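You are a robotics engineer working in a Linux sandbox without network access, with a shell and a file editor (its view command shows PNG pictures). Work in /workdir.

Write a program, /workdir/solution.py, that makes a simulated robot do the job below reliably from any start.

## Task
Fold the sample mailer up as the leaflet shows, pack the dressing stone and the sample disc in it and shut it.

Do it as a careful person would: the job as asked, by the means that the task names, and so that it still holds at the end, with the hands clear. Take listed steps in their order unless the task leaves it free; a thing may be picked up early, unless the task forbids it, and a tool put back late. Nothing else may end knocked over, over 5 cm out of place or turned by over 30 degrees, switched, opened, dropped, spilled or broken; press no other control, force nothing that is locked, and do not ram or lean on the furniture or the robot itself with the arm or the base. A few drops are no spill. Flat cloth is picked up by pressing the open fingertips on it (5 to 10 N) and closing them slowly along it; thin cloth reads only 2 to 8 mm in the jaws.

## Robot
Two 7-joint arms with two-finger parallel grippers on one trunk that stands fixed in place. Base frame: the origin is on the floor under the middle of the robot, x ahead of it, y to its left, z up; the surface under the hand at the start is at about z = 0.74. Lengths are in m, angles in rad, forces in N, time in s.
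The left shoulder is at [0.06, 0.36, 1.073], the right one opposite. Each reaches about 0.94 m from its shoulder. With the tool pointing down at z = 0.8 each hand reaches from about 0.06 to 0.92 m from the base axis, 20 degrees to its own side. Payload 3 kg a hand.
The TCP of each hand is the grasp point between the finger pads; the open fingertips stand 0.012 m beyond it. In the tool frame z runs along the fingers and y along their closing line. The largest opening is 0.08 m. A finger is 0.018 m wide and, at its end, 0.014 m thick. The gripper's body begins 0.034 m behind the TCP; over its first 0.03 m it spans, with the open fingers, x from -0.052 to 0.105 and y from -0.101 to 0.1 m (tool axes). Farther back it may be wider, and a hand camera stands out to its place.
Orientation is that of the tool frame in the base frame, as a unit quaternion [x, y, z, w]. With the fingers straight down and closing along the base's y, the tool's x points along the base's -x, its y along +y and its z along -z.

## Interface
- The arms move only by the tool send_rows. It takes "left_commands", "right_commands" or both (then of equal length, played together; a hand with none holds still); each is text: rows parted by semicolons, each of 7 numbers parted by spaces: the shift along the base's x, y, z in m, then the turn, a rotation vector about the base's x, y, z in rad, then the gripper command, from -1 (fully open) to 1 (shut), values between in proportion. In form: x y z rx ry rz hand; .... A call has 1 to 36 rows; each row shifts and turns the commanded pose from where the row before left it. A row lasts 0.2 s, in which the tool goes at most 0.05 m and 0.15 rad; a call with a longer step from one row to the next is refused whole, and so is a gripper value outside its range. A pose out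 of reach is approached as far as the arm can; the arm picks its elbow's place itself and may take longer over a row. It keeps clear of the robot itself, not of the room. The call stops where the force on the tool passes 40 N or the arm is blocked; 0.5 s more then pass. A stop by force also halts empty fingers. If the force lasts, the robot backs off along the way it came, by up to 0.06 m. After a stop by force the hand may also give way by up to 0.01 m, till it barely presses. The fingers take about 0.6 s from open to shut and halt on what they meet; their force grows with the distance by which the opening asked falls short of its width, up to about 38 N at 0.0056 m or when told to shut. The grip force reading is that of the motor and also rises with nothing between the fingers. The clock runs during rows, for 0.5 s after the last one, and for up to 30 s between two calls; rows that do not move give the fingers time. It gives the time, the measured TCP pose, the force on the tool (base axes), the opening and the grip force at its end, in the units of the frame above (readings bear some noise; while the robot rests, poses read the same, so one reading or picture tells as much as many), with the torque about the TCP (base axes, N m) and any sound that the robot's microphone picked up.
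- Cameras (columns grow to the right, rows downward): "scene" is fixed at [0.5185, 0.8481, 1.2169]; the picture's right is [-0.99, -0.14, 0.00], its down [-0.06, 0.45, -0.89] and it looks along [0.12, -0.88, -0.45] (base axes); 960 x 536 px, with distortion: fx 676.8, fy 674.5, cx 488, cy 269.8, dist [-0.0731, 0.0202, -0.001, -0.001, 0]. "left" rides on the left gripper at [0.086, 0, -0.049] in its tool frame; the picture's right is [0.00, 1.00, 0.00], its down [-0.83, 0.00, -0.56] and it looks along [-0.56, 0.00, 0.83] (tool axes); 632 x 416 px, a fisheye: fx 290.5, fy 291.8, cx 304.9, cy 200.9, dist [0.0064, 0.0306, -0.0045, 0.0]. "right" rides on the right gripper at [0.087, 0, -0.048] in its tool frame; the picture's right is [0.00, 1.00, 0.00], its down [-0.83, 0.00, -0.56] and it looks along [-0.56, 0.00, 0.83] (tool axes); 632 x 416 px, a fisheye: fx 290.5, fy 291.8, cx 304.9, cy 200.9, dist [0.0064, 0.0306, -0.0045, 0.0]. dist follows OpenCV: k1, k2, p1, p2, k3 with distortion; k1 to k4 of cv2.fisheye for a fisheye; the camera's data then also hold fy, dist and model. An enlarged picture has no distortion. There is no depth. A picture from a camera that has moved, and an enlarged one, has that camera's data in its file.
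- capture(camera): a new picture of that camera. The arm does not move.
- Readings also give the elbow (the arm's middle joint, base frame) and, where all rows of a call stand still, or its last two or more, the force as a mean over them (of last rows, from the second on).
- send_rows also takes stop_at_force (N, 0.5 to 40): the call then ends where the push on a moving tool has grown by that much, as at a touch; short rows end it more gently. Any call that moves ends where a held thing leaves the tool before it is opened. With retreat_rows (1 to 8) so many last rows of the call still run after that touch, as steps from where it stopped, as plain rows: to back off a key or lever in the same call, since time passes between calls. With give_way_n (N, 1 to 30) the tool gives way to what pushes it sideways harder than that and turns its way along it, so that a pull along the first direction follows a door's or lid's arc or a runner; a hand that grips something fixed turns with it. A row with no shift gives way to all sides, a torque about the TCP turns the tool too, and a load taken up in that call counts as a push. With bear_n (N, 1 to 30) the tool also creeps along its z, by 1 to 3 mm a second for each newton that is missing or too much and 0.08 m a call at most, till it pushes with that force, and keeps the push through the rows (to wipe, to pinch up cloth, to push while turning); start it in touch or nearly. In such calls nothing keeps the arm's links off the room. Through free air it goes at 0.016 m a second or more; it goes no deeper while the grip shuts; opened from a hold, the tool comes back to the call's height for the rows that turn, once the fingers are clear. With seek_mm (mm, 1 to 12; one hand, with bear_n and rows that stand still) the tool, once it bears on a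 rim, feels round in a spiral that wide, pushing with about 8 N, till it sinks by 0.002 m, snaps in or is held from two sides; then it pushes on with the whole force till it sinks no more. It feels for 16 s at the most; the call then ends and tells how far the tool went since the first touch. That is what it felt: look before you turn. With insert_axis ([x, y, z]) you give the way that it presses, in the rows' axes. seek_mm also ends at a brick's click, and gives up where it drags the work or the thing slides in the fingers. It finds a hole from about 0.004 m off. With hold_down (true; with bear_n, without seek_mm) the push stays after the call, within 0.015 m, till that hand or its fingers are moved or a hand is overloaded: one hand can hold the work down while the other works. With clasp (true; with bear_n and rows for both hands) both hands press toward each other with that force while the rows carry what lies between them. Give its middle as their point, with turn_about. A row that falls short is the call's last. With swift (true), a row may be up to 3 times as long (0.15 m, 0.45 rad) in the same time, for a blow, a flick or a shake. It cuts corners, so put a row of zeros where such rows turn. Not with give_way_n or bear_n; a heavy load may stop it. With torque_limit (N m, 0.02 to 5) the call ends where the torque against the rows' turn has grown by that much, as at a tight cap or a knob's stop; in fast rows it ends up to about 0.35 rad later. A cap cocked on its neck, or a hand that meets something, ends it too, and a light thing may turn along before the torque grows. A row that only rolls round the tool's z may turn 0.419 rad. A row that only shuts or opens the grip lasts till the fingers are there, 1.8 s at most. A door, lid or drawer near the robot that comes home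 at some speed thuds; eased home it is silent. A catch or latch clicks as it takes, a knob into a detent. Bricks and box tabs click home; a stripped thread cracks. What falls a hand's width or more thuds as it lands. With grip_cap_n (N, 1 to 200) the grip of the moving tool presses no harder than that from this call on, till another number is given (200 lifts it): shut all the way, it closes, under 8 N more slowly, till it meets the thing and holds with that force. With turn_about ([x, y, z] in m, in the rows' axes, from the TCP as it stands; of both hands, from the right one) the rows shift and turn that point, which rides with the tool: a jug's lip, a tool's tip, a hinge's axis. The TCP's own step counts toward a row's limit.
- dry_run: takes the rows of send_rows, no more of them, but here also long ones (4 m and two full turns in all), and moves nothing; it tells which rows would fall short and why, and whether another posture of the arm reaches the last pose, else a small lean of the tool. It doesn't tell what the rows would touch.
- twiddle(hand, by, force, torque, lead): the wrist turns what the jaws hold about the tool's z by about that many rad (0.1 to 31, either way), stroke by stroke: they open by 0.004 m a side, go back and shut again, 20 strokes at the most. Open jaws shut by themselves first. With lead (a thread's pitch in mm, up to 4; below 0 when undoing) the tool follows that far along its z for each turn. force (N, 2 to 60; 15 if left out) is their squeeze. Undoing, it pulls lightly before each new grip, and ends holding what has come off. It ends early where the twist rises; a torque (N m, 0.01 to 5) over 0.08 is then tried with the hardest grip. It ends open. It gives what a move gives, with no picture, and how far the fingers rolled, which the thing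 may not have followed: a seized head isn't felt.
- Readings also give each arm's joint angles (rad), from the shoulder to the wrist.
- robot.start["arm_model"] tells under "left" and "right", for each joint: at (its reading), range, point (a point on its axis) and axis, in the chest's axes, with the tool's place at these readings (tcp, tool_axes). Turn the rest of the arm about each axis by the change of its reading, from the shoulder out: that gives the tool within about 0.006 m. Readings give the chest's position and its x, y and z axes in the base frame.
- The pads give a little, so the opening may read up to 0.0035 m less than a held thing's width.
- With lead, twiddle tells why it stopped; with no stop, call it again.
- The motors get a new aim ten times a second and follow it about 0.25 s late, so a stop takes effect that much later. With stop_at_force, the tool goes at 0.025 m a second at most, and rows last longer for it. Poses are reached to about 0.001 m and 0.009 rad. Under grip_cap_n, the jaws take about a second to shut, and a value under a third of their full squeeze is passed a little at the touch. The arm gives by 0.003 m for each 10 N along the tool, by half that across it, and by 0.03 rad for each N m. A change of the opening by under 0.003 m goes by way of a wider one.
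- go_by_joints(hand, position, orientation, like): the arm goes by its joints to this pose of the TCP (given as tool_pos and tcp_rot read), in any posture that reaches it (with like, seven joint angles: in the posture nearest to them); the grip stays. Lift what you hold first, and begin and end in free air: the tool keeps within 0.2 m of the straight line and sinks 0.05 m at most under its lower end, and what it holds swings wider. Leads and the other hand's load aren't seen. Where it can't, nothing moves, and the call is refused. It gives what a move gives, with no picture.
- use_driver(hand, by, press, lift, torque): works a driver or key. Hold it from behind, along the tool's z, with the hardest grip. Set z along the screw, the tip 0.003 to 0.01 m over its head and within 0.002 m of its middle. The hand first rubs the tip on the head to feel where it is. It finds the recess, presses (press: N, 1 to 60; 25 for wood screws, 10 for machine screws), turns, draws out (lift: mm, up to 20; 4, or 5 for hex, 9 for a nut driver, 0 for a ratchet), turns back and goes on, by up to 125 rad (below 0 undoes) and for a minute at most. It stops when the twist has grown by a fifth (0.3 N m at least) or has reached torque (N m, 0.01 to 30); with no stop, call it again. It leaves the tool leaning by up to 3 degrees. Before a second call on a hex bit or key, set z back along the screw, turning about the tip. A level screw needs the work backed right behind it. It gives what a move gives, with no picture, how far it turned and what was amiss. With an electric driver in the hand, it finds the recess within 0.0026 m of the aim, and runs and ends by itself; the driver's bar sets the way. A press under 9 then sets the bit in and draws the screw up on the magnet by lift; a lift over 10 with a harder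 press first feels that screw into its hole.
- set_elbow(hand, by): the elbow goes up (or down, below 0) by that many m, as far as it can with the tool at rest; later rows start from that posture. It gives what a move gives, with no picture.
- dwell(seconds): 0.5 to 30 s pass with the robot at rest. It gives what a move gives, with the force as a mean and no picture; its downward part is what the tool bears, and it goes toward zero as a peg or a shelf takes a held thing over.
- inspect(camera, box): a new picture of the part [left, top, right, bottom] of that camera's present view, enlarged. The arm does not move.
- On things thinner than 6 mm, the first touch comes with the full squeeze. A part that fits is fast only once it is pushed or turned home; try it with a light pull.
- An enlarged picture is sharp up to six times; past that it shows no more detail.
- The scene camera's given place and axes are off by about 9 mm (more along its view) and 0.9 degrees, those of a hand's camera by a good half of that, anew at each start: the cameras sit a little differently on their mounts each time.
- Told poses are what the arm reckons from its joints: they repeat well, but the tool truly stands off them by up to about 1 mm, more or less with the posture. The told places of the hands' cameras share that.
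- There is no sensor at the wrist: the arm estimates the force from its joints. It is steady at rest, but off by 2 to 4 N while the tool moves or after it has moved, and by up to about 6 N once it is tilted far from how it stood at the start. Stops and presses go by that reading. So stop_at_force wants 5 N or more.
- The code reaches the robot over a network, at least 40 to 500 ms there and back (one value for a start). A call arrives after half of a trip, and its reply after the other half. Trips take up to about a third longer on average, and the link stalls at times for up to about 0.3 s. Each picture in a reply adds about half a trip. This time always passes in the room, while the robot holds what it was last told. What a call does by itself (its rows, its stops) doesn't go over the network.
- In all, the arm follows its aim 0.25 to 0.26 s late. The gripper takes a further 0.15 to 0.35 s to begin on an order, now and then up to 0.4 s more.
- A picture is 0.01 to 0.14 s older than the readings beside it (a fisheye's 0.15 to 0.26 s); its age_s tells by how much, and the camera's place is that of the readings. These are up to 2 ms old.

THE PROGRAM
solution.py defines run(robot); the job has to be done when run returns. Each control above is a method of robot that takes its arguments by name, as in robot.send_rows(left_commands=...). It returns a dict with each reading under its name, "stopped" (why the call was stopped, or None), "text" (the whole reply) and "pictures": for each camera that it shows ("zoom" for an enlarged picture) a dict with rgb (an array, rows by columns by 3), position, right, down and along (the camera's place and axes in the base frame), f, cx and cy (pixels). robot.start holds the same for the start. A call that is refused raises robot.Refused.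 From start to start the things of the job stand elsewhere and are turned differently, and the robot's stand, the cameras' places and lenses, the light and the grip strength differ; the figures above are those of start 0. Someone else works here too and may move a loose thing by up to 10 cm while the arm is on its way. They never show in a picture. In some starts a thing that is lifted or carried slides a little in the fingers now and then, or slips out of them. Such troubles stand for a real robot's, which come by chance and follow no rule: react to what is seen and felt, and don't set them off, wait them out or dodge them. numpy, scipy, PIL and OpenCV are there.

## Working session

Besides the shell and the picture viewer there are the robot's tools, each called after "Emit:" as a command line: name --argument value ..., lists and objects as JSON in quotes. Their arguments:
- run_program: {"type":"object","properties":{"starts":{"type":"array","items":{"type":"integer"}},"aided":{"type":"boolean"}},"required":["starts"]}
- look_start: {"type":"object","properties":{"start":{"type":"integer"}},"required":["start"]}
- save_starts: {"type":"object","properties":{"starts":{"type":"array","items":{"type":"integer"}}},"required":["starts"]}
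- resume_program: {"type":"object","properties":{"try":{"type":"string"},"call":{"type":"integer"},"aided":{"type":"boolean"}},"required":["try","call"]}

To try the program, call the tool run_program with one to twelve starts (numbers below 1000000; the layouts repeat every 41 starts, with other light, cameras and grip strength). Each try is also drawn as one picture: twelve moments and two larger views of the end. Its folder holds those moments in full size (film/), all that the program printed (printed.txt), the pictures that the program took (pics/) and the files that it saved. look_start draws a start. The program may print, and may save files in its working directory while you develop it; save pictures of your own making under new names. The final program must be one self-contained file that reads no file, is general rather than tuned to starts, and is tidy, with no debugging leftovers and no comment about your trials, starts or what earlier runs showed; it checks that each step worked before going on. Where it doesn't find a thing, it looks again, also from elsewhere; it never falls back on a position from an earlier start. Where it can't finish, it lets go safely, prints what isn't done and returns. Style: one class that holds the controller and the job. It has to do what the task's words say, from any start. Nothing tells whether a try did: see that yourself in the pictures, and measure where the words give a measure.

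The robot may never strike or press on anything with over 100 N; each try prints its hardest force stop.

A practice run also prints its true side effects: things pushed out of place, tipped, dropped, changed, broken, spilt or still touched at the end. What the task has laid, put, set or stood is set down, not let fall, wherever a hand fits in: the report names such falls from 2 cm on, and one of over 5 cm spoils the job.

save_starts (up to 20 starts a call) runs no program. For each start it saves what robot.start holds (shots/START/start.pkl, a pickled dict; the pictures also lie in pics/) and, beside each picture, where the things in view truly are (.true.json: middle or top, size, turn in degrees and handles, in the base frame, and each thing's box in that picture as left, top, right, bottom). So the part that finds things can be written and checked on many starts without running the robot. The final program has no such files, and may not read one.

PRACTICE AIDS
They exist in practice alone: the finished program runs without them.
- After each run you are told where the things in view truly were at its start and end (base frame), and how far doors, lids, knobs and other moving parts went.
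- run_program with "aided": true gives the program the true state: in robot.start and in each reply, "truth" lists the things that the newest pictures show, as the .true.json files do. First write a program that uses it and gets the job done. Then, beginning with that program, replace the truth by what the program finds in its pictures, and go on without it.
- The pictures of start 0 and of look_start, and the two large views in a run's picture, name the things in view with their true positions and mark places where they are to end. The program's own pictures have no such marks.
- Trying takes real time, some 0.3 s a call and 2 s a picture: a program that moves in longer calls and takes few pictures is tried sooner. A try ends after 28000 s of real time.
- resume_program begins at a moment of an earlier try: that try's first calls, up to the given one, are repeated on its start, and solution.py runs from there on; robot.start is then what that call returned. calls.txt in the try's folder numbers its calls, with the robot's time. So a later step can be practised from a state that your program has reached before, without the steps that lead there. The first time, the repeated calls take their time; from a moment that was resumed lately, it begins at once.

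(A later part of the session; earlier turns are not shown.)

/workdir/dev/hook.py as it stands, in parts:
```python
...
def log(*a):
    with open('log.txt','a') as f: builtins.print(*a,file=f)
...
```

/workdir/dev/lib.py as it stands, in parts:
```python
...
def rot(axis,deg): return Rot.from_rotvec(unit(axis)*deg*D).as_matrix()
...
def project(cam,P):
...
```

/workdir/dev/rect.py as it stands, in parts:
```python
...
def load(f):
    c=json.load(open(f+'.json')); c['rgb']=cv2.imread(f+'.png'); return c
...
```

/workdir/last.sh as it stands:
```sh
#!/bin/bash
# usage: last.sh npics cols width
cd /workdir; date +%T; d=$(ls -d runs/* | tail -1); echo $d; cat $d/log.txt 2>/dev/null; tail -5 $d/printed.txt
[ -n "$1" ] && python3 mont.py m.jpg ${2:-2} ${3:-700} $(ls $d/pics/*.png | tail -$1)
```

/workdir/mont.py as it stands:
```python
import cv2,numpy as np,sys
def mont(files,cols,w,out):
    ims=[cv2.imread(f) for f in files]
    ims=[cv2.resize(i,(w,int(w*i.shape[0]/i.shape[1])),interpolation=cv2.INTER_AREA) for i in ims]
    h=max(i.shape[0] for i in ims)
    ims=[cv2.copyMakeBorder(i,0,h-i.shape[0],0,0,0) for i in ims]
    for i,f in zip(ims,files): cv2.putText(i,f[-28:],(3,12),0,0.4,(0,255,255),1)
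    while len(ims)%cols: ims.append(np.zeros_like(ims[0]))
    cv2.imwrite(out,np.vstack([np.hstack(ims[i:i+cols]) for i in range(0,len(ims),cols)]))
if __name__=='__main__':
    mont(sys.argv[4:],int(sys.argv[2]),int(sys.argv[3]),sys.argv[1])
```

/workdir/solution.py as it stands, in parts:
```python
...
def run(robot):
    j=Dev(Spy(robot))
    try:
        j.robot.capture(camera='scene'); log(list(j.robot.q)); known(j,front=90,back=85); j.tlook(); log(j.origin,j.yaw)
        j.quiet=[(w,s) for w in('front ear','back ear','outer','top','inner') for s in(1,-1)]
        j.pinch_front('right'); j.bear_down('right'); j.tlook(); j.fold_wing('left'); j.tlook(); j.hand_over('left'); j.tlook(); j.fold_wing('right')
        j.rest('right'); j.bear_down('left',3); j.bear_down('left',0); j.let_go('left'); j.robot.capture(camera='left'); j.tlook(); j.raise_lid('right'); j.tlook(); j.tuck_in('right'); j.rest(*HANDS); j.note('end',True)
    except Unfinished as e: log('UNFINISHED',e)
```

Emit:
resume_program --try "046_start16" --call 225 --aided true

```text
start 16: the program ran to its end; ended at 494 s after 11 calls; force stops 0; side effects: sample box front is still touched; picture: runs/051_start16/film.png
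truly, at the start (base frame, m): sample mailer middle [0.529, 0.054, 0.741], turned -108.0 degrees; dressing stone middle [0.575, -0.263, 0.748], turned 28.0 degrees; sample mailer inside top [0.533, 0.053, 0.743], turned -108.0 degrees; sample disc middle [0.755, 0.285, 0.748], turned 93.0 degrees; sample mailer right inner wall middle [0.471, -0.128, 0.741], turned to 0.0 degrees (shut 90.0, open 0.0); sample mailer right wall top middle [0.481, -0.096, 0.741], turned to 0.0 degrees (shut 90.0, open 0.0); sample mailer left front ear middle [0.485, 0.188, 0.741], turned to -0.0 degrees (shut 90.0, open 0.0); sample mailer right outer wall middle [0.492, -0.064, 0.741], turned to -0.0 degrees (shut 90.0, open 0.0); sample mailer right back ear middle [0.574, -0.079, 0.741], turned to 0.0 degrees (shut 90.0, open 0.0); sample mailer left wall top middle [0.577, 0.205, 0.741], turned to 0.0 degrees (shut 90.0, open 0.0); sample mailer left inner wall middle [0.588, 0.236, 0.741], turned to 0.0 degrees (shut 90.0, open 0.0); sample mailer left outer wall middle [0.567, 0.172, 0.741], turned to -0.0 degrees (shut 90.0, open 0.0); sample mailer right front ear middle [0.416, -0.029, 0.741], turned to -0.0 degrees (shut 90.0, open 0.0); sample mailer right lid wing middle [0.658, -0.096, 0.741], turned to 0.0 degrees (shut 90.0, open 0.0); sample mailer front wall middle [0.449, 0.08, 0.741], turned to 0.0 degrees (shut 90.0, open 0.0); sample mailer left back ear middle [0.643, 0.137, 0.741], turned to 0.0 degrees (shut 90.0, open 0.0)
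truly, at the end (base frame, m): sample mailer middle [0.568, 0.006, 0.741], turned -90.0 degrees; dressing stone middle [0.569, -0.022, 0.751], turned 127.0 degrees; sample mailer inside top [0.572, 0.006, 0.743], turned -90.0 degrees; sample disc middle [0.589, 0.035, 0.751], turned 44.0 degrees; sample mailer right front ear middle [0.538, -0.084, 0.771], turned to 89.5 degrees (shut 90.0, open 0.0); sample mailer front wall middle [0.514, 0.006, 0.772], turned to 90.2 degrees (shut 90.0, open 0.0); sample mailer right inner wall middle [0.568, -0.08, 0.774], turned to 98.4 degrees (shut 90.0, open 0.0); sample mailer right wall top middle [0.568, -0.084, 0.803], turned to 80.9 degrees (shut 90.0, open 0.0); sample mailer right outer wall middle [0.568, -0.088, 0.772], turned to 89.6 degrees (shut 90.0, open 0.0); sample mailer left wall top middle [0.568, 0.096, 0.803], turned to 81.4 degrees (shut 90.0, open 0.0); sample mailer left lid wing middle [0.676, 0.11, 0.821], turned to 0.0 degrees (shut 90.0, open 0.0); sample mailer right back ear middle [0.601, -0.084, 0.773], turned to 89.6 degrees (shut 90.0, open 0.0); sample mailer left outer wall middle [0.568, 0.099, 0.772], turned to 89.6 degrees (shut 90.0, open 0.0); sample mailer left inner wall middle [0.568, 0.092, 0.774], turned to 97.8 degrees (shut 90.0, open 0.0); sample mailer left front ear middle [0.538, 0.096, 0.771], turned to 89.5 degrees (shut 90.0, open 0.0); sample mailer back wall middle [0.625, 0.006, 0.772], turned to 85.1 degrees (shut 90.0, open 0.0)
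truly, parts that move: sample mailer right inner wall turns from 90 (shut) to 0 (open) degrees: 0 at the start, 0 to 98.4 on the way, 98.4 at the end; sample mailer right wall top turns from 90 (shut) to 0 (open) degrees: 0 at the start, 0 to 80.9 on the way, 80.9 at the end; sample mailer left front ear turns from 90 (shut) to 0 (open) degrees: -0 at the start, -0 to 89.5 on the way, 89.5 at the end; sample mailer right outer wall turns from 90 (shut) to 0 (open) degrees: -0 at the start, -0 to 89.6 on the way, 89.6 at the end; sample mailer right back ear turns from 90 (shut) to 0 (open) degrees: 0 at the start, 0 to 89.6 on the way, 89.6 at the end; sample mailer left wall top turns from 90 (shut) to 0 (open) degrees: 0 at the start, 0 to 81.4 on the way, 81.4 at the end; sample mailer left inner wall turns from 90 (shut) to 0 (open) degrees: 0 at the start, 0 to 97.8 on the way, 97.8 at the end; sample mailer left outer wall turns from 90 (shut) to 0 (open) degrees: -0 at the start, -0 to 89.6 on the way, 89.6 at the end
```

```bash
cd /workdir && ./last.sh 6 2 700
```

```text
19:06:14
runs/051_start16
[('top', -1), ('top', 1), ('front ear', -1), ('outer', -1), ('front ear', 1), ('inner', -1), ('outer', 1), ('inner', 1), ('wing', -1), ('back ear', -1), ('wing', 1), ('back ear', 1)]
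[568.    5.7   0. ] -90.08789801774252
#7 astride t=485 front=90 back=85 d=[0. 0.] -0.0 tilt0 |r e=[0.6 0.4 5.4] F=[ 1 -3 13] rw=2.7
#8 pinched t=486 front=90 back=85 d=[0. 0.] -0.0 tilt0 |r e=[0.6 0.4 5.3] F=[ 2 -3 14] rw=2.7
#9 STOP t=494 front=90 back~85 d=[0. 0.] -0.0 tilt0 |r e=[0. 0. 0.] F=[ 2 -4 12] rw=2.7
UNFINISHED dev stop
```

```bash
cd /workdir && sed -i 's/known(j,front=90,back=85)/known(j,front=90,back=85,lid=-64,tuck=64)/' solution.py
```

```text
(no output)
```

Emit:
resume_program --try "046_start16" --call 225 --aided true

```text
start 16: the program ran to its end; ended at 638 s after 77 calls; force stops 0; side effects: none; picture: runs/052_start16/film.png
truly, at the start (base frame, m): sample mailer middle [0.529, 0.054, 0.741], turned -108.0 degrees; dressing stone middle [0.575, -0.263, 0.748], turned 28.0 degrees; sample mailer inside top [0.533, 0.053, 0.743], turned -108.0 degrees; sample disc middle [0.755, 0.285, 0.748], turned 93.0 degrees; sample mailer right inner wall middle [0.471, -0.128, 0.741], turned to 0.0 degrees (shut 90.0, open 0.0); sample mailer right wall top middle [0.481, -0.096, 0.741], turned to 0.0 degrees (shut 90.0, open 0.0); sample mailer left front ear middle [0.485, 0.188, 0.741], turned to -0.0 degrees (shut 90.0, open 0.0); sample mailer right outer wall middle [0.492, -0.064, 0.741], turned to -0.0 degrees (shut 90.0, open 0.0); sample mailer right back ear middle [0.574, -0.079, 0.741], turned to 0.0 degrees (shut 90.0, open 0.0); sample mailer left wall top middle [0.577, 0.205, 0.741], turned to 0.0 degrees (shut 90.0, open 0.0); sample mailer left inner wall middle [0.588, 0.236, 0.741], turned to 0.0 degrees (shut 90.0, open 0.0); sample mailer left outer wall middle [0.567, 0.172, 0.741],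 turned to -0.0 degrees (shut 90.0, open 0.0); sample mailer right front ear middle [0.416, -0.029, 0.741], turned to -0.0 degrees (shut 90.0, open 0.0); sample mailer right lid wing middle [0.658, -0.096, 0.741], turned to 0.0 degrees (shut 90.0, open 0.0); sample mailer front wall middle [0.449, 0.08, 0.741], turned to 0.0 degrees (shut 90.0, open 0.0); sample mailer left back ear middle [0.643, 0.137, 0.741], turned to 0.0 degrees (shut 90.0, open 0.0)
truly, at the end (base frame, m): sample mailer middle [0.57, 0.005, 0.741], turned -91.0 degrees; sample mailer left wall top middle [0.571, 0.096, 0.803], turned to 81.8 degrees (shut 90.0, open 0.0); sample mailer right wall top middle [0.569, -0.085, 0.803], turned to 81.0 degrees (shut 90.0, open 0.0); sample mailer left outer wall middle [0.571, 0.099, 0.772], turned to 89.6 degrees (shut 90.0, open 0.0); sample mailer left inner wall middle [0.57, 0.092, 0.774], turned to 97.5 degrees (shut 90.0, open 0.0); sample mailer left lid wing middle [0.571, 0.086, 0.778], turned to 94.0 degrees (shut 90.0, open 0.0); sample mailer right outer wall middle [0.569, -0.088, 0.772], turned to 89.6 degrees (shut 90.0, open 0.0); sample mailer right inner wall middle [0.569, -0.081, 0.774], turned to 98.3 degrees (shut 90.0, open 0.0); sample mailer right lid wing middle [0.57, -0.075, 0.778], turned to 93.1 degrees (shut 90.0, open 0.0); sample mailer lid middle [0.57, 0.005, 0.8], turned to 91.4 degrees (shut 90.0, open 0.0); sample mailer front wall middle [0.515, 0.006, 0.772], turned to 89.2 degrees (shut 90.0, open 0.0); sample mailer tuck flap middle [0.518, 0.006, 0.771], turned to 88.2 degrees (shut 90.0, open 0.0); sample mailer back wall middle [0.623, 0.005, 0.772], turned to 91.1 degrees (shut 90.0, open 0.0)
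truly, parts that move: sample mailer right inner wall turns from 90 (shut) to 0 (open) degrees: 0 at the start, 0 to 98.4 on the way, 98.3 at the end; sample mailer right wall top turns from 90 (shut) to 0 (open) degrees: 0 at the start, 0 to 81 on the way, 81 at the end; sample mailer left front ear turns from 90 (shut) to 0 (open) degrees: -0 at the start, -0 to 90 on the way, 90 at the end; sample mailer right outer wall turns from 90 (shut) to 0 (open) degrees: -0 at the start, -0 to 89.6 on the way, 89.6 at the end; sample mailer right back ear turns from 90 (shut) to 0 (open) degrees: 0 at the start, 0 to 89.6 on the way, 89.5 at the end; sample mailer left wall top turns from 90 (shut) to 0 (open) degrees: 0 at the start, 0 to 81.8 on the way, 81.8 at the end; sample mailer left inner wall turns from 90 (shut) to 0 (open) degrees: 0 at the start, 0 to 97.8 on the way, 97.5 at the end; sample mailer left outer wall turns from 90 (shut) to 0 (open) degrees: -0 at the start, -0 to 90.4 on the way, 89.6 at the end
```

```bash
cd /workdir && ./last.sh 6 2 700
```

```text
19:13:05
runs/052_start16
[('top', -1), ('top', 1), ('front ear', -1), ('outer', -1), ('front ear', 1), ('inner', -1), ('outer', 1), ('inner', 1), ('wing', -1), ('back ear', -1), ('wing', 1), ('back ear', 1)]
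[567.9   5.7   0. ] -90.16152396340841
#7 astride t=483 front=90 back=85 lid=-64 tuck=64 d=[-0.1  0.3] 0.2 tilt0 |r e=[ 0.2 -0.1  5.9] F=[ 1 -5 15] rw=2.7
#8 pinched t=484 front=90 back=85 lid=-63 tuck=64 Lw=26 d=[-0.8 -0.2] 0.8 tilt0 lw=2.7 |r e=[-0.  -0.1  5.8] F=[ 1 -2 12] rw=2.7
#11 bent t=495 front=90 back=86 lid=-64 tuck=64 Lw=50 d=[-0.4  0.5] 0.4 tilt0 |r e=[0.2 0.4 5.4] F=[ 1 -2 14] rw=2.7
#12 wing t=497 front=90 back=86 lid=-64 tuck=64 Lw=96 d=[0.5 1.8] -0.6 tilt0 |r e=[0.6 0.9 5.4] F=[ 0 -1 12] rw=3.1
#13 wing t=500 front=90 back=84 lid=-108 tuck=64 Lw=160 d=[1.  2.8] -1.1 tilt0 |r e=[0.7 1.1 5.4] F=[ 2 -2 12] rw=3.1
#14 wing t=506 front=90 back=84 lid=-108 tuck=64 Lw=161 d=[1.  2.7] -1.1 tilt0 |r e=[0.8 1.  5.2] F=[ 0  1 10] rw=3.1
#16 wing free t=510 front=90 back=84 lid~-68 tuck=64 Lw=94 d=[0.6 1.6] -0.4 tilt0 |r e=[0.8 0.7 5.1] F=[ 4 -3 12] rw=2.7
#26 astride t=528 front=90 back=84 lid=-68 tuck=64 Lw~94 d=[0.2 0.1] 0.0 tilt0 |l e=[-0.1  0.1  8. ] F=[-1 -5 19] lw=2.7 |r e=[ 1.3 -0.6 -0.2] F=[ 3 -1 -4]
#27 pinched t=529 front=90 back=84 lid=-67 tuck=64 Rw=25 Lw~94 d=[0.6 0.2] -0.4 tilt0 |l e=[-0.   0.2  8. ] F=[ 0 -4 19] lw=2.7 rw=2.7
#29 bent t=538 front=90 back=86 lid=-68 tuck=64 Rw=50 Lw~94 d=[0.1 0.5] -0.1 tilt0 |l e=[-0.2  0.4  7.7] F=[-1 -3 18] lw=2.7
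#30 wing t=540 front=90 back=86 lid=-67 tuck=64 Rw=96 Lw=94 d=[-0.6  1.6] 0.7 tilt0 |l e=[-0.2  0.9  7.7] F=[ 1 -1 17] lw=2.7
#31 wing t=543 front=90 back=85 lid=-109 tuck=64 Rw=159 Lw=94 d=[-1.1  2.3] 1.0 tilt0 |l e=[-0.   1.   7.7] F=[ 0 -3 18] lw=3.1 |r e=[2.1 0.7 0.5] F=[ 5  0 -2]
#32 wing t=549 front=90 back=85 lid=-109 tuck=64 Rw=159 Lw=94 d=[-1.2  2.4] 1.0 tilt0 |l e=[-0.1  1.   7.7] F=[ 0 -2 17] lw=3.1
#34 wing free t=553 front=90 back=85 lid~-68 tuck=64 Rw=93 Lw~94 d=[-0.8  2.3] 0.9 tilt0 |l e=[-0.2  0.9  7.6] F=[ 0 -3 17] lw=2.7
#45 under t=570 front=90 back=85 lid=-68 tuck=64 Rw=93 Lw=94 d=[ 0.1 -0.1] -0.1 tilt0 |l e=[-0.1  0.2  6.7] F=[ 1 -3 17]
#46 lid t=572 front=90 back=85 lid=-26 tuck=64 Rw=93 Lw=94 d=[-0.7  0.3] 0.2 tilt1 |l e=[-0.3  0.3  6.6] F=[ 1 -3 17] |r e=[ 1.1 -0.5 -0.6] F=[ 4  0 -5]
#47 lid t=574 front=90 back~85 lid=5 tuck=64 Rw=93 Lw=94 d=[-1.9  0.3] 0.3 tilt2 |l e=[-1.4  0.5  6.8] F=[-3 -5 17]
#48 lid t=575 front=90 back~85 lid=28 tuck=64 Rw=93 Lw=94 d=[ 0.  -0.3] -0.2 tilt0 |l e=[-0.5  0.6  6.7] F=[-1 -4 16]
#49 lid t=577 front~90 back~85 lid=42 tuck=64 Rw=93 Lw=94 d=[-0.1 -3.6] -0.3 tilt0 |l e=[-0.6  0.6  6.7] F=[-1 -3 16]
#50 lid t=579 front~90 back~85 lid=62 tuck=64 Rw=93 Lw=96 d=[ 0.4 -4.3] -0.8 tilt0 |l e=[-0.6  0.7  6.6] F=[ 0 -4 16]
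#52 lid free t=586 front=90 back=91 lid=18 tuck=64 Rw=93 Lw=94 d=[ 0.5 -0.9] -1.0 tilt0 |l e=[-0.6  0.8  6.5] F=[ 0 -3 15]
#54 astride t=591 front=90 back=91 lid=18 tuck=64 Rw=93 Lw=94 d=[-0.  0.] -0.1 tilt0 |l e=[-1.1  0.9  5.2] F=[-1 -3 12]
#57 in 122 t=594 front=90 back=91 lid=31 tuck=67 Rw=93 Lw=94 d=[0.  0.2] -0.1 tilt0 |l e=[-1.1  0.9  5.2] F=[-1 -3 12]
#58 in 130 t=595 front=90 back=91 lid=39 tuck=87 Rw=93 Lw=94 d=[-0.   0.2] -0.0 tilt0 |l e=[-1.1  0.9  5.2] F=[-2 -2 12]
#59 in 139 t=597 front=90 back=91 lid=48 tuck=107 Rw=93 Lw=94 d=[-0.   0.5] 0.0 tilt0 |l e=[-1.1  0.9  5.2] F=[-2 -2 12]
#61 in 149 t=599 front=90 back=91 lid=57 tuck=109 Rw=93 Lw=94 d=[0.1 0.5] 0.0 tilt0 |l e=[-1.1  0.9  5.2] F=[-1 -2 11]
#63 in 158 t=600 front=90 back=91 lid=65 tuck=105 Rw=93 Lw=94 d=[0.1 0.5] 0.0 tilt0 |l e=[-1.1  0.9  5.2] F=[ 0 -2 12]
#66 alone t=603 front=90 back=91 lid=65 tuck=105 Rw=93 Lw=94 d=[0.1 0.5] 0.0 tilt0 |r e=[0.2 0.4 1.6] F=[3 0 4]
#67 in 170 t=605 front=90 back=91 lid=78 tuck=100 Rw=93 Lw=94 d=[ 0.1 -0.3] -0.0 tilt0
#68 in 180 t=607 front=89 back=91 lid=88 tuck=92 Rw=93 Lw=94 d=[0.1 0.2] 0.2 tilt0
#70 pressed t=620 front=89 back=91 lid=91 tuck=88 Rw=93 Lw=94 d=[0.1 0.4] 0.0 tilt0
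#73 off t=623 front=89 back=91 lid=91 tuck=88 Rw=93 Lw=94 d=[0.1 0.4] 0.0 tilt0
#74 later t=634 front=89 back=91 lid=91 tuck=88 Rw=93 Lw=94 d=[0.1 0.4] 0.0 tilt0
#76 end t=638 front=89 back=91 lid=91 tuck=88 Rw=93 Lw=94 d=[0.1 0.4] 0.0 tilt0
```

View /workdir/m.jpg

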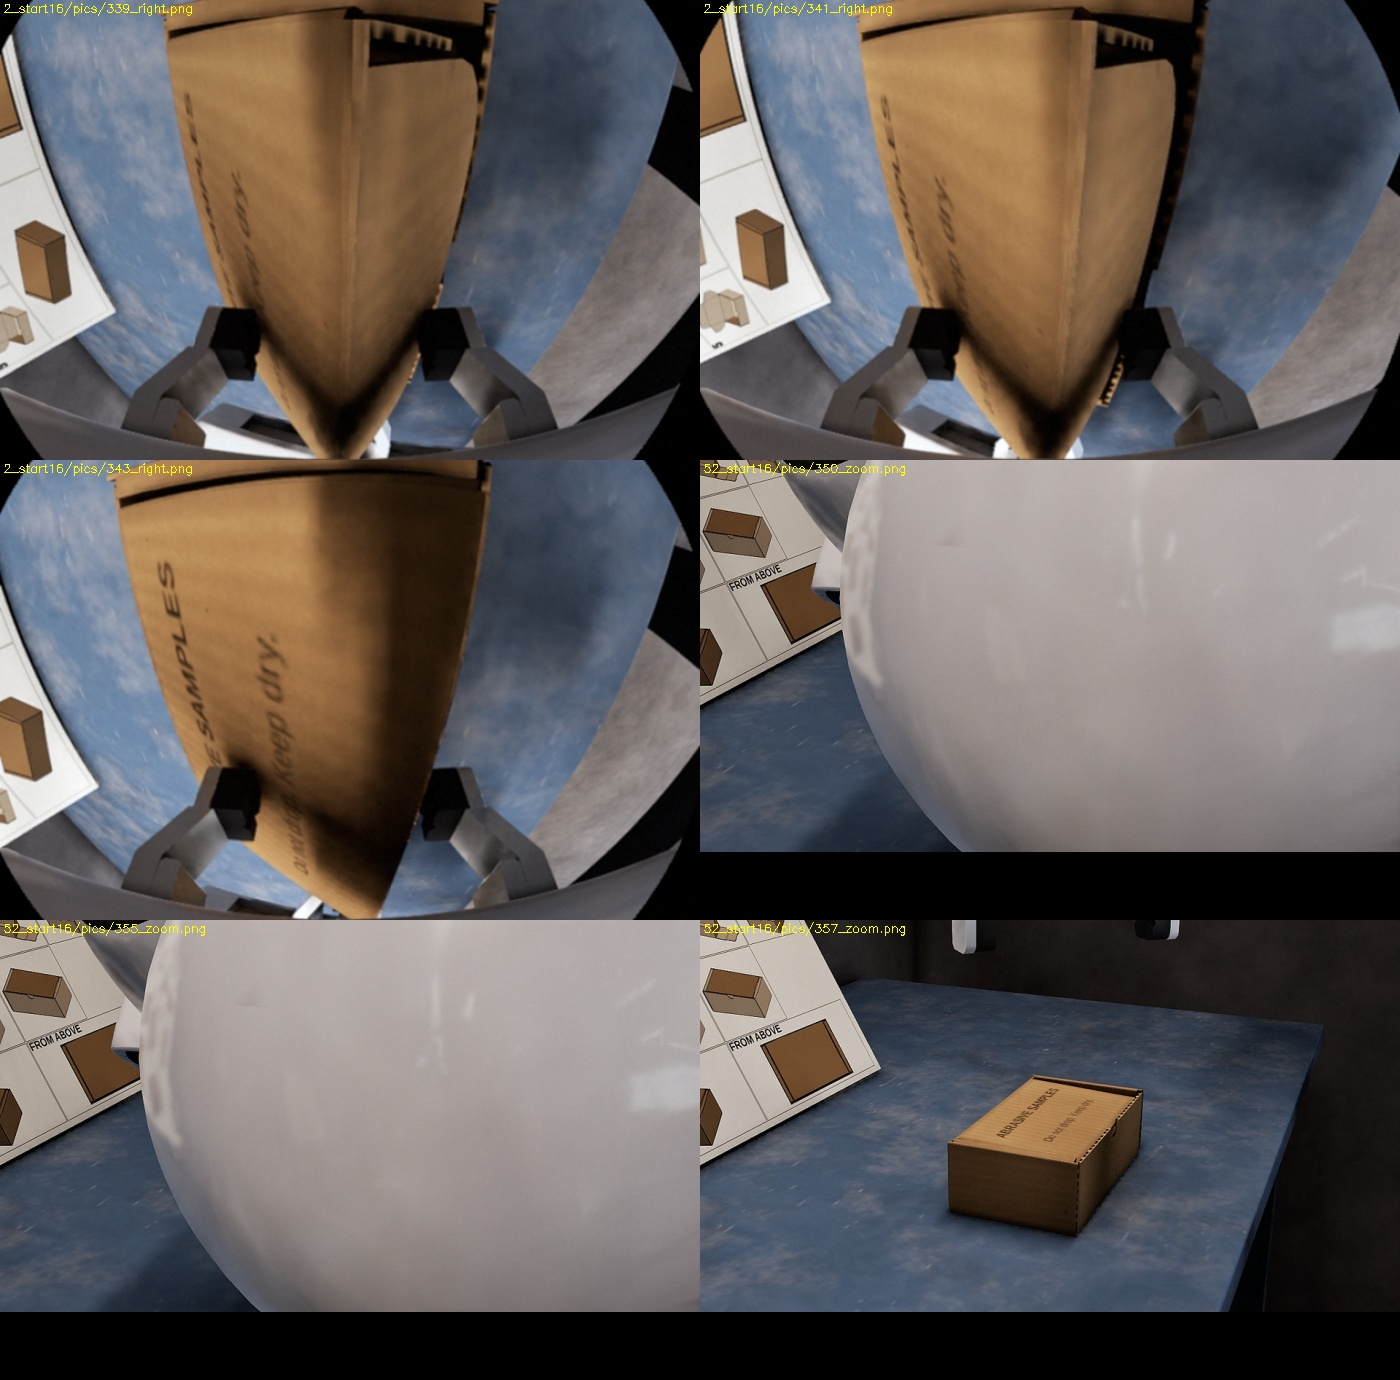

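```bash
cd /workdir; cat dev/survey.py | head -40; ls shots/0 shots/0/*; cat shots/0/pics/*left.json
```

```text
import sys,glob; sys.path.insert(0,'dev')
from model import *
k=500; out={}; ims=[]
y,x=np.meshgrid(np.arange(0.7,-0.7,-1/k),np.arange(1.1,0.2,-1/k)); P=np.stack([x,y,0*x+0.74],-1)
for s in range(41):
    st=pickle.load(open(f'shots/{s}/start.pkl','rb')); c=st['pictures']['scene']
    T={}
    for f in glob.glob(f'shots/{s}/pics/*.true.json'):
        for t in json.load(open(f))['things']: T[t['name']]=t
    im=cv2.remap(c['rgb'],project(c,P).astype('f4'),None,cv2.INTER_LINEAR); f=cv2.blur(im,(3,3)).astype(float)
    br=(f[...,2]-f[...,0])/(f.sum(2)+30); blue=br>0.04; white=(f.min(2)>150)&(br>-0.08); card=(br<-0.13)&(f[...,0]>110)
    m=T['sample mailer']; M=np.zeros(x.shape,'u1')
    for p in PAN.values():
        w=np.c_[p[3],0*p[3][:,0]]@rot(Z,m['yaw']).T/1000+m['centre']; cv2.fillConvexPoly(M,np.int32(np.c_[(0.7-w[:,1])*k,(1.1-w[:,0])*k]),1)
    r=cv2.matchTemplate(np.float32(card)-blue,np.float32(M)[25:-25,25:-25],cv2.TM_CCORR); d=np.array(np.unravel_index(r.argmax(),r.shape))-25
    blue,white,im=[np.roll(a,-d,(0,1)) for a in(blue,white,im)]
    rows=blue[:,150:550].mean(1); edge=x[np.where(rows>0.15)[0].max(),0]
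    B=white&~np.roll(white,-1,0)&np.roll(blue,-7,0)&(x>0.68); Q=P[B][:,:2]; best=(0,)
    for a in range(-35,36):
        n=A(np.cos(a*D),np.sin(a*D)); h,e=np.histogram(Q@n,np.arange(0.5,1.3,0.006))
        if h.max()>best[0]: t=Q[np.abs(Q@n-e[h.argmax()]-.003)<0.005]@A(-n[1],n[0]); best=(h.max(),a,[n*(e[h.argmax()]+.003)+A(-n[1],n[0])*tt for tt in(t.min(),t.max())])
    out[s]=dict(edge=edge,leaf=np.array(best[2]),m=m,stone=T['dressing stone'],disc=T['sample disc'])
    print(s,'edge %.3f'%edge,np.round(np.ravel(best[2]),2),best[1],'len %.2f'%np.linalg.norm(best[2][0]-best[2][1]),'gap %.2f'%(min(p[0] for p in best[2])-edge),m['centre'][:2],m['yaw'])
pickle.dump(out,open('dev/layouts.pkl','wb'))
shots/0/start.pkl

shots/0:
pics
start.pkl

shots/0/pics:
000_left.json
000_left.png
000_left.true.json
000_right.json
000_right.png
000_right.true.json
000_scene.json
000_scene.png
000_scene.true.json
{"position": [0.506, 0.323, 1.0629], "right": [-0.0015, 1.0, 0.0001], "down": [0.827, 0.0012, 0.5622], "along": [0.5622, 0.0009, -0.827], "f": 290.5, "cx": 304.9, "cy": 200.9, "fy": 291.8, "dist": [0.0064, 0.0306, -0.0045, 0.0], "model": "fisheye", "age_s": 0.21}
```

```bash
cd /workdir && python3 - <<'E'
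import pickle,numpy as np
L=pickle.load(open('dev/layouts.pkl','rb'))
for s,l in L.items():
    f=lambda a:' '.join('%4.0f'%(1000*x) for x in a)
    print(s,'e%3.0f'%(1000*l['edge']),'L%3.0f'%(1000*l['leaf'][:,0].min()),'m',f(l['m']['centre'][:2]),'%4.0f'%l['m']['yaw'],'s',f(l['stone']['centre'][:2]),'d',f(l['disc']['centre'][:2]))
for k in('m','stone','disc'): print({(tuple(l[k]['size']),l[k]['centre'][2]) for l in L.values()})
st=pickle.load(open('shots/0/start.pkl','rb')); print(st['arm_model']['left']); print([k for k in st])
E
```

```text
0 e200 L913 m  592   83   55 s  617 -289 d  618  313
1 e244 L874 m  622   28  173 s  648 -346 d  704  242
2 e200 L917 m  559   39 -107 s  581 -271 d  604  355
3 e288 L753 m  611  -10   66 s  499 -341 d  490  344
4 e296 L876 m  663   89 -166 s  457 -330 d  617  286
5 e250 L778 m  492    5  -78 s  567 -298 d  462  347
6 e290 L770 m  533  -96  -40 s  612 -398 d  456  161
7 e272 L792 m  535 -165  145 s  487 -532 d  483  114
8 e232 L811 m  488  -17 -130 s  443 -324 d  355  366
9 e392 L927 m  690  -80  136 s  554 -455 d  675  206
10 e296 L823 m  522  -28  -64 s  429 -310 d  737  260
11 e278 L898 m  643 -161  -28 s  536 -388 d  773  209
12 e264 L833 m  526 -114 -122 s  632 -434 d  640  261
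13 e200 L890 m  630 -123  -29 s  600 -431 d  575  126
14 e254 L817 m  561 -100 -133 s  452 -407 d  516  298
15 e344 L720 m  471   53  -60 s  655 -211 d  548  359
16 e356 L877 m  529   54 -108 s  575 -263 d  755  285
17 e250 L734 m  508    0   60 s  475 -441 d  493  384
18 e200 L972 m  575  -63 -113 s  699 -306 d  714  152
19 e336 L835 m  556 -220  -47 s  439 -415 d  483  140
20 e306 L778 m  523  -43    4 s  500 -365 d  657  270
21 e200 L962 m  638  -50  144 s  651 -390 d  720  269
22 e338 L774 m  482  -30  -77 s  392 -276 d  552  366
23 e218 L779 m  503 -196    6 s  552 -452 d  610   74
24 e290 L759 m  516  -16  -95 s  440 -402 d  586  316
25 e254 L809 m  516   -8 -112 s  503 -296 d  495  394
26 e346 L871 m  513 -126  -79 s  636 -334 d  530  202
27 e338 L828 m  544   35  -73 s  719 -231 d  560  341
28 e200 L865 m  586  -88  -49 s  604 -379 d  542  334
29 e200 L868 m  655 -153  128 s  824 -355 d  666  231
30 e200 L848 m  707  -86  116 s  596 -483 d  521   86
31 e238 L876 m  570  -20  -31 s  730 -441 d  501  313
32 e410 L1091 m  561 -122  -99 s  770 -335 d  684  195
33 e368 L878 m  567 -205  -44 s  541 -441 d  718   94
34 e276 L862 m  573 -143  -14 s  711 -345 d  465  157
35 e372 L926 m  613 -131  -43 s  600 -474 d  610  292
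36 e200 L813 m  525  -96 -126 s  518 -416 d  507  195
37 e378 L906 m  671  -65  112 s  676 -407 d  615  223
38 e200 L850 m  618  157 -121 s  512 -169 d  587  377
39 e200 L852 m  590  -91   -4 s  665 -387 d  473  306
40 e306 L796 m  489  -29  -35 s  553 -291 d  574  265
{((0.186, 0.108, 0.003), 0.741)}
{((0.1, 0.032, 0.017), 0.748)}
{((0.056, 0.056, 0.017), 0.748)}
{'at': [0.07627, 0.02077, -0.00593, 2.19842, 0.00017, 0.92258, 0.07086], 'range': [[-2.86234, 2.86234], [-1.72788, 1.72788], [-2.86234, 2.86234], [0.10472, 3.03687], [-2.86234, 2.86234], [-0.57596, 3.12414], [-3.64774, 2.07694]], 'point': [[0.06, 0.36, 0.0], [0.06, 0.36, 0.0], [0.0665, 0.3595, 0.3159], [0.1488, 0.3537, 0.3142], [0.5038, 0.3288, 0.1481], [0.5038, 0.3288, 0.1481], [0.5916, 0.3226, 0.0411]], 'axis': [[0.0, 0.0, -1.0], [0.0761, 0.9971, 0.0], [-0.0207, 0.0016, -0.9998], [0.0702, 0.9975, 0.0001], [-0.7951, 0.0559, 0.6039], [0.0701, 0.9975, 0.0], [0.0001, 0.0, 1.0]], 'slides': [False, False, False, False, False, False, False], 'tcp': [0.5916, 0.3226, -0.0589], 'tool_axes': [[-1.0, -0.0007, 0.0001], [-0.0007, 1.0, 0.0], [-0.0001, 0.0, -1.0]]}
['stopped', 'text', 't', 'left_tool_pos', 'left_tcp_rot', 'left_ft_force', 'left_ft_torque', 'left_width', 'left_grasp_force', 'left_joint angles', 'left_elbow', 'right_tool_pos', 'right_tcp_rot', 'right_ft_force', 'right_ft_torque', 'right_width', 'right_grasp_force', 'right_joint angles', 'right_elbow', 'chest position', 'chest axes', 'pictures', 'arm_model']
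```

```bash
cd /workdir && cat > /tmp/t.py <<'E'
import sys,glob; sys.path.insert(0,'dev')
from model import *
rows={}
def feat(c,P):
    u=project(c,P); H,W=c['rgb'].shape[:2]; ok=(u[:,0]>60)&(u[:,0]<W-60)&(u[:,1]>2)&(u[:,1]<(H-2 if W>900 else 260))
    if ok.sum()<20: return None
    p=cv2.blur(c['rgb'],(3,3))[u[ok,1].astype(int),u[ok,0].astype(int)].astype(float)+8
    return np.log(p[:,0]/p[:,2]),np.log(p[:,1]**2/p[:,0]/p[:,2])/2,p.mean(1)
rng=np.random.default_rng(0)
for s in range(46):
    st=pickle.load(open(f'shots/{s}/start.pkl','rb')); T={}
    for f in glob.glob(f'shots/{s}/pics/*.true.json'):
        for t in json.load(open(f))['things']: T[t['name']]=t
    m=T['sample mailer']
    for cam,c in st['pictures'].items():
        P=np.c_[rng.uniform(-60,60,500),rng.uniform(-80,200,500),np.zeros(500)]@rot(Z,m['yaw']).T/1000+m['centre']
        Q=np.c_[rng.uniform(.5,.8,3000),rng.uniform(-.5,.5,3000),np.full(3000,.74)]
        a=feat(c,P); b=feat(c,Q)
        if a: rows.setdefault(('card',cam=='scene'),[]).append([np.percentile(a[0],60),np.median(a[1]),np.median(a[2])])
        k=b[0]<np.percentile(b[0],50); rows.setdefault(('table',cam=='scene'),[]).append([np.median(x[k]) for x in b])
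for k,v in rows.items(): print(k,np.percentile(v,(0,10,50,90,100),axis=0).T.round(2).tolist())
ims=[]
for s in (3,9,20,33):
    st=pickle.load(open(f'shots/{s}/start.pkl','rb')); r=[]
    for cam in('scene','right'):
        p=cv2.blur(st['pictures'][cam]['rgb'].astype('f4'),(3,3))+8; a=np.log(p[...,0]/p[...,2])
        r+=[cv2.resize(st['pictures'][cam]['rgb'][...,::-1],(400,250)),cv2.resize(cv2.applyColorMap(np.uint8(np.clip(a*128+128,0,255)),cv2.COLORMAP_JET),(400,250))]
    ims.append(np.hstack(r))
cv2.imwrite('m.jpg',np.vstack(ims))
E
python3 /tmp/t.py
```

```text
('card', True) [[0.3, 0.5, 0.62, 0.71, 0.76], [0.02, 0.06, 0.08, 0.1, 0.13], [113.0, 126.17, 159.67, 190.0, 219.0]]
('table', True) [[-0.49, -0.41, -0.27, -0.19, -0.12], [-0.05, -0.03, -0.01, 0.01, 0.01], [72.0, 78.5, 104.83, 133.17, 160.67]]
('card', False) [[0.32, 0.54, 0.66, 0.74, 0.8], [0.02, 0.05, 0.07, 0.1, 0.12], [74.67, 113.93, 148.33, 179.6, 207.67]]
('table', False) [[-0.5, -0.39, -0.26, -0.15, -0.11], [-0.05, -0.03, -0.01, 0.01, 0.03], [50.67, 72.93, 103.33, 132.33, 163.67]]
```

View /workdir/m.jpg

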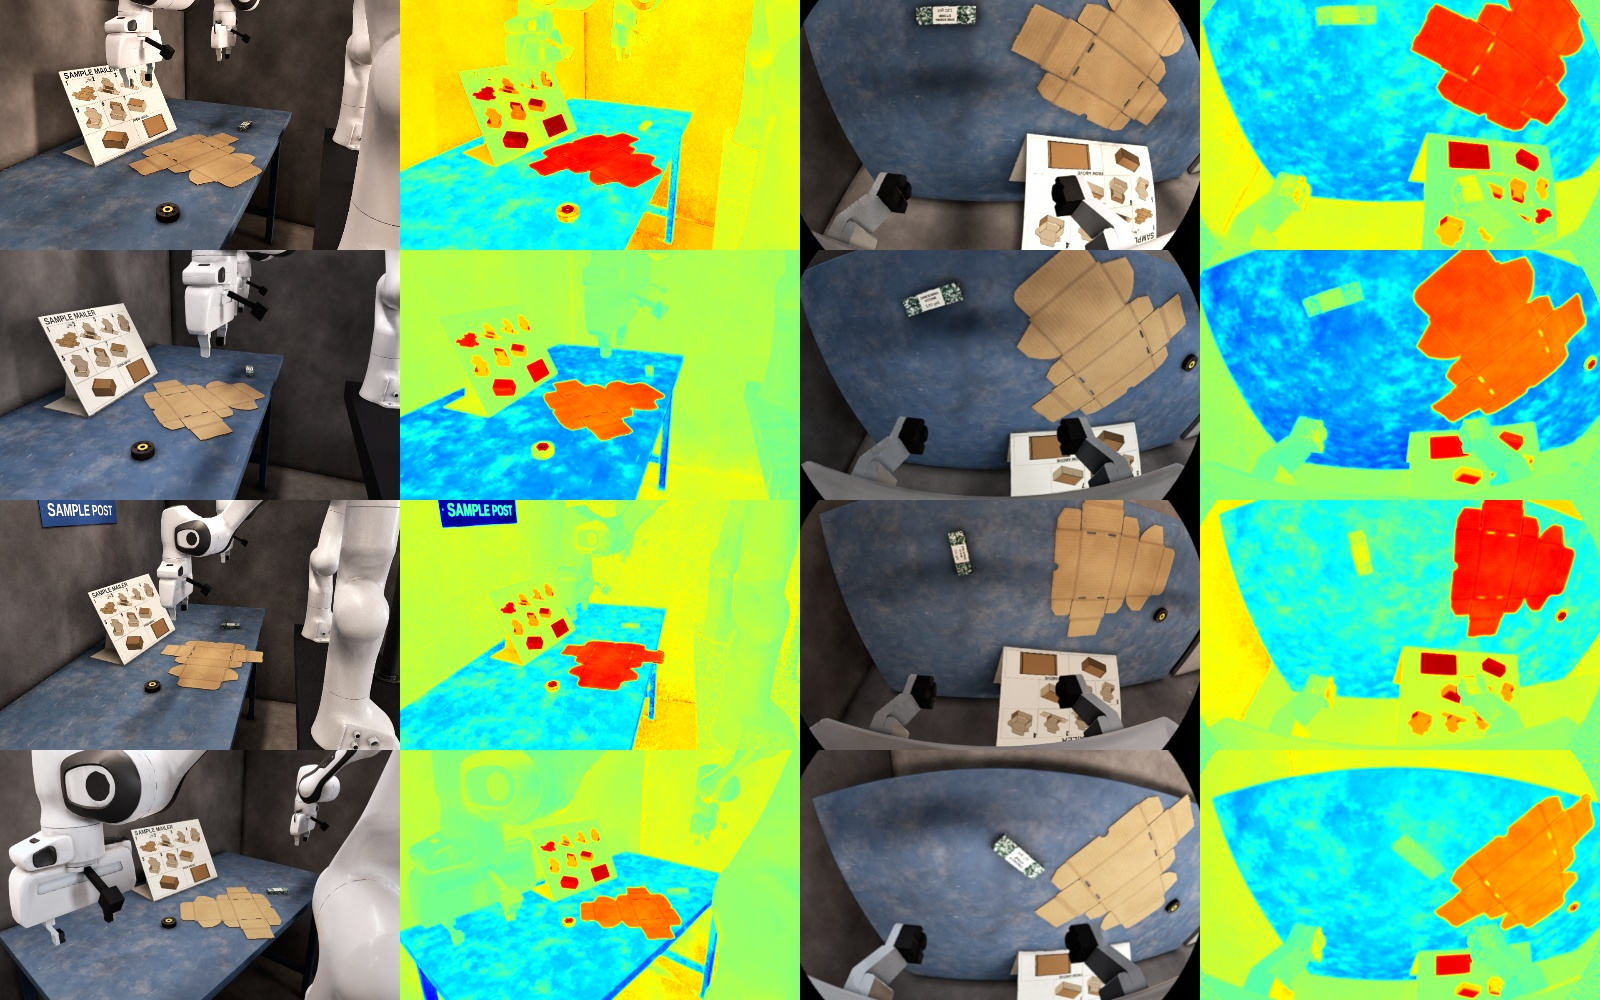

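```bash
cd /workdir && cat > /tmp/t.py <<'E'
import sys,glob; sys.path.insert(0,'dev')
from model import *
ims=[]
for s in range(0,46):
    st=pickle.load(open(f'shots/{s}/start.pkl','rb')); T={}
    for f in glob.glob(f'shots/{s}/pics/*.true.json'):
        for t in json.load(open(f))['things']: T[t['name']]=t
    r=[]
    for n,cam in(('dressing stone','right'),('dressing stone','scene'),('sample disc','left'),('sample disc','scene')):
        c=st['pictures'][cam]; w=65 if 'stone' in n else 45; y,x=np.meshgrid(np.arange(w,-w,-1.),np.arange(65,-65,-1.)); P=np.stack([x,y,0*x+9],-1)/1000+T[n]['centre']
        r.append(cv2.remap(c['rgb'],project(c,P).astype('f4'),None,cv2.INTER_LINEAR)[...,::-1])
    ims.append(np.hstack(r))
cv2.imwrite('m.jpg',np.vstack([np.hstack(ims[i:i+3]) for i in range(0,18,3)]))
E
python3 /tmp/t.py
```

```text
(no output)
```

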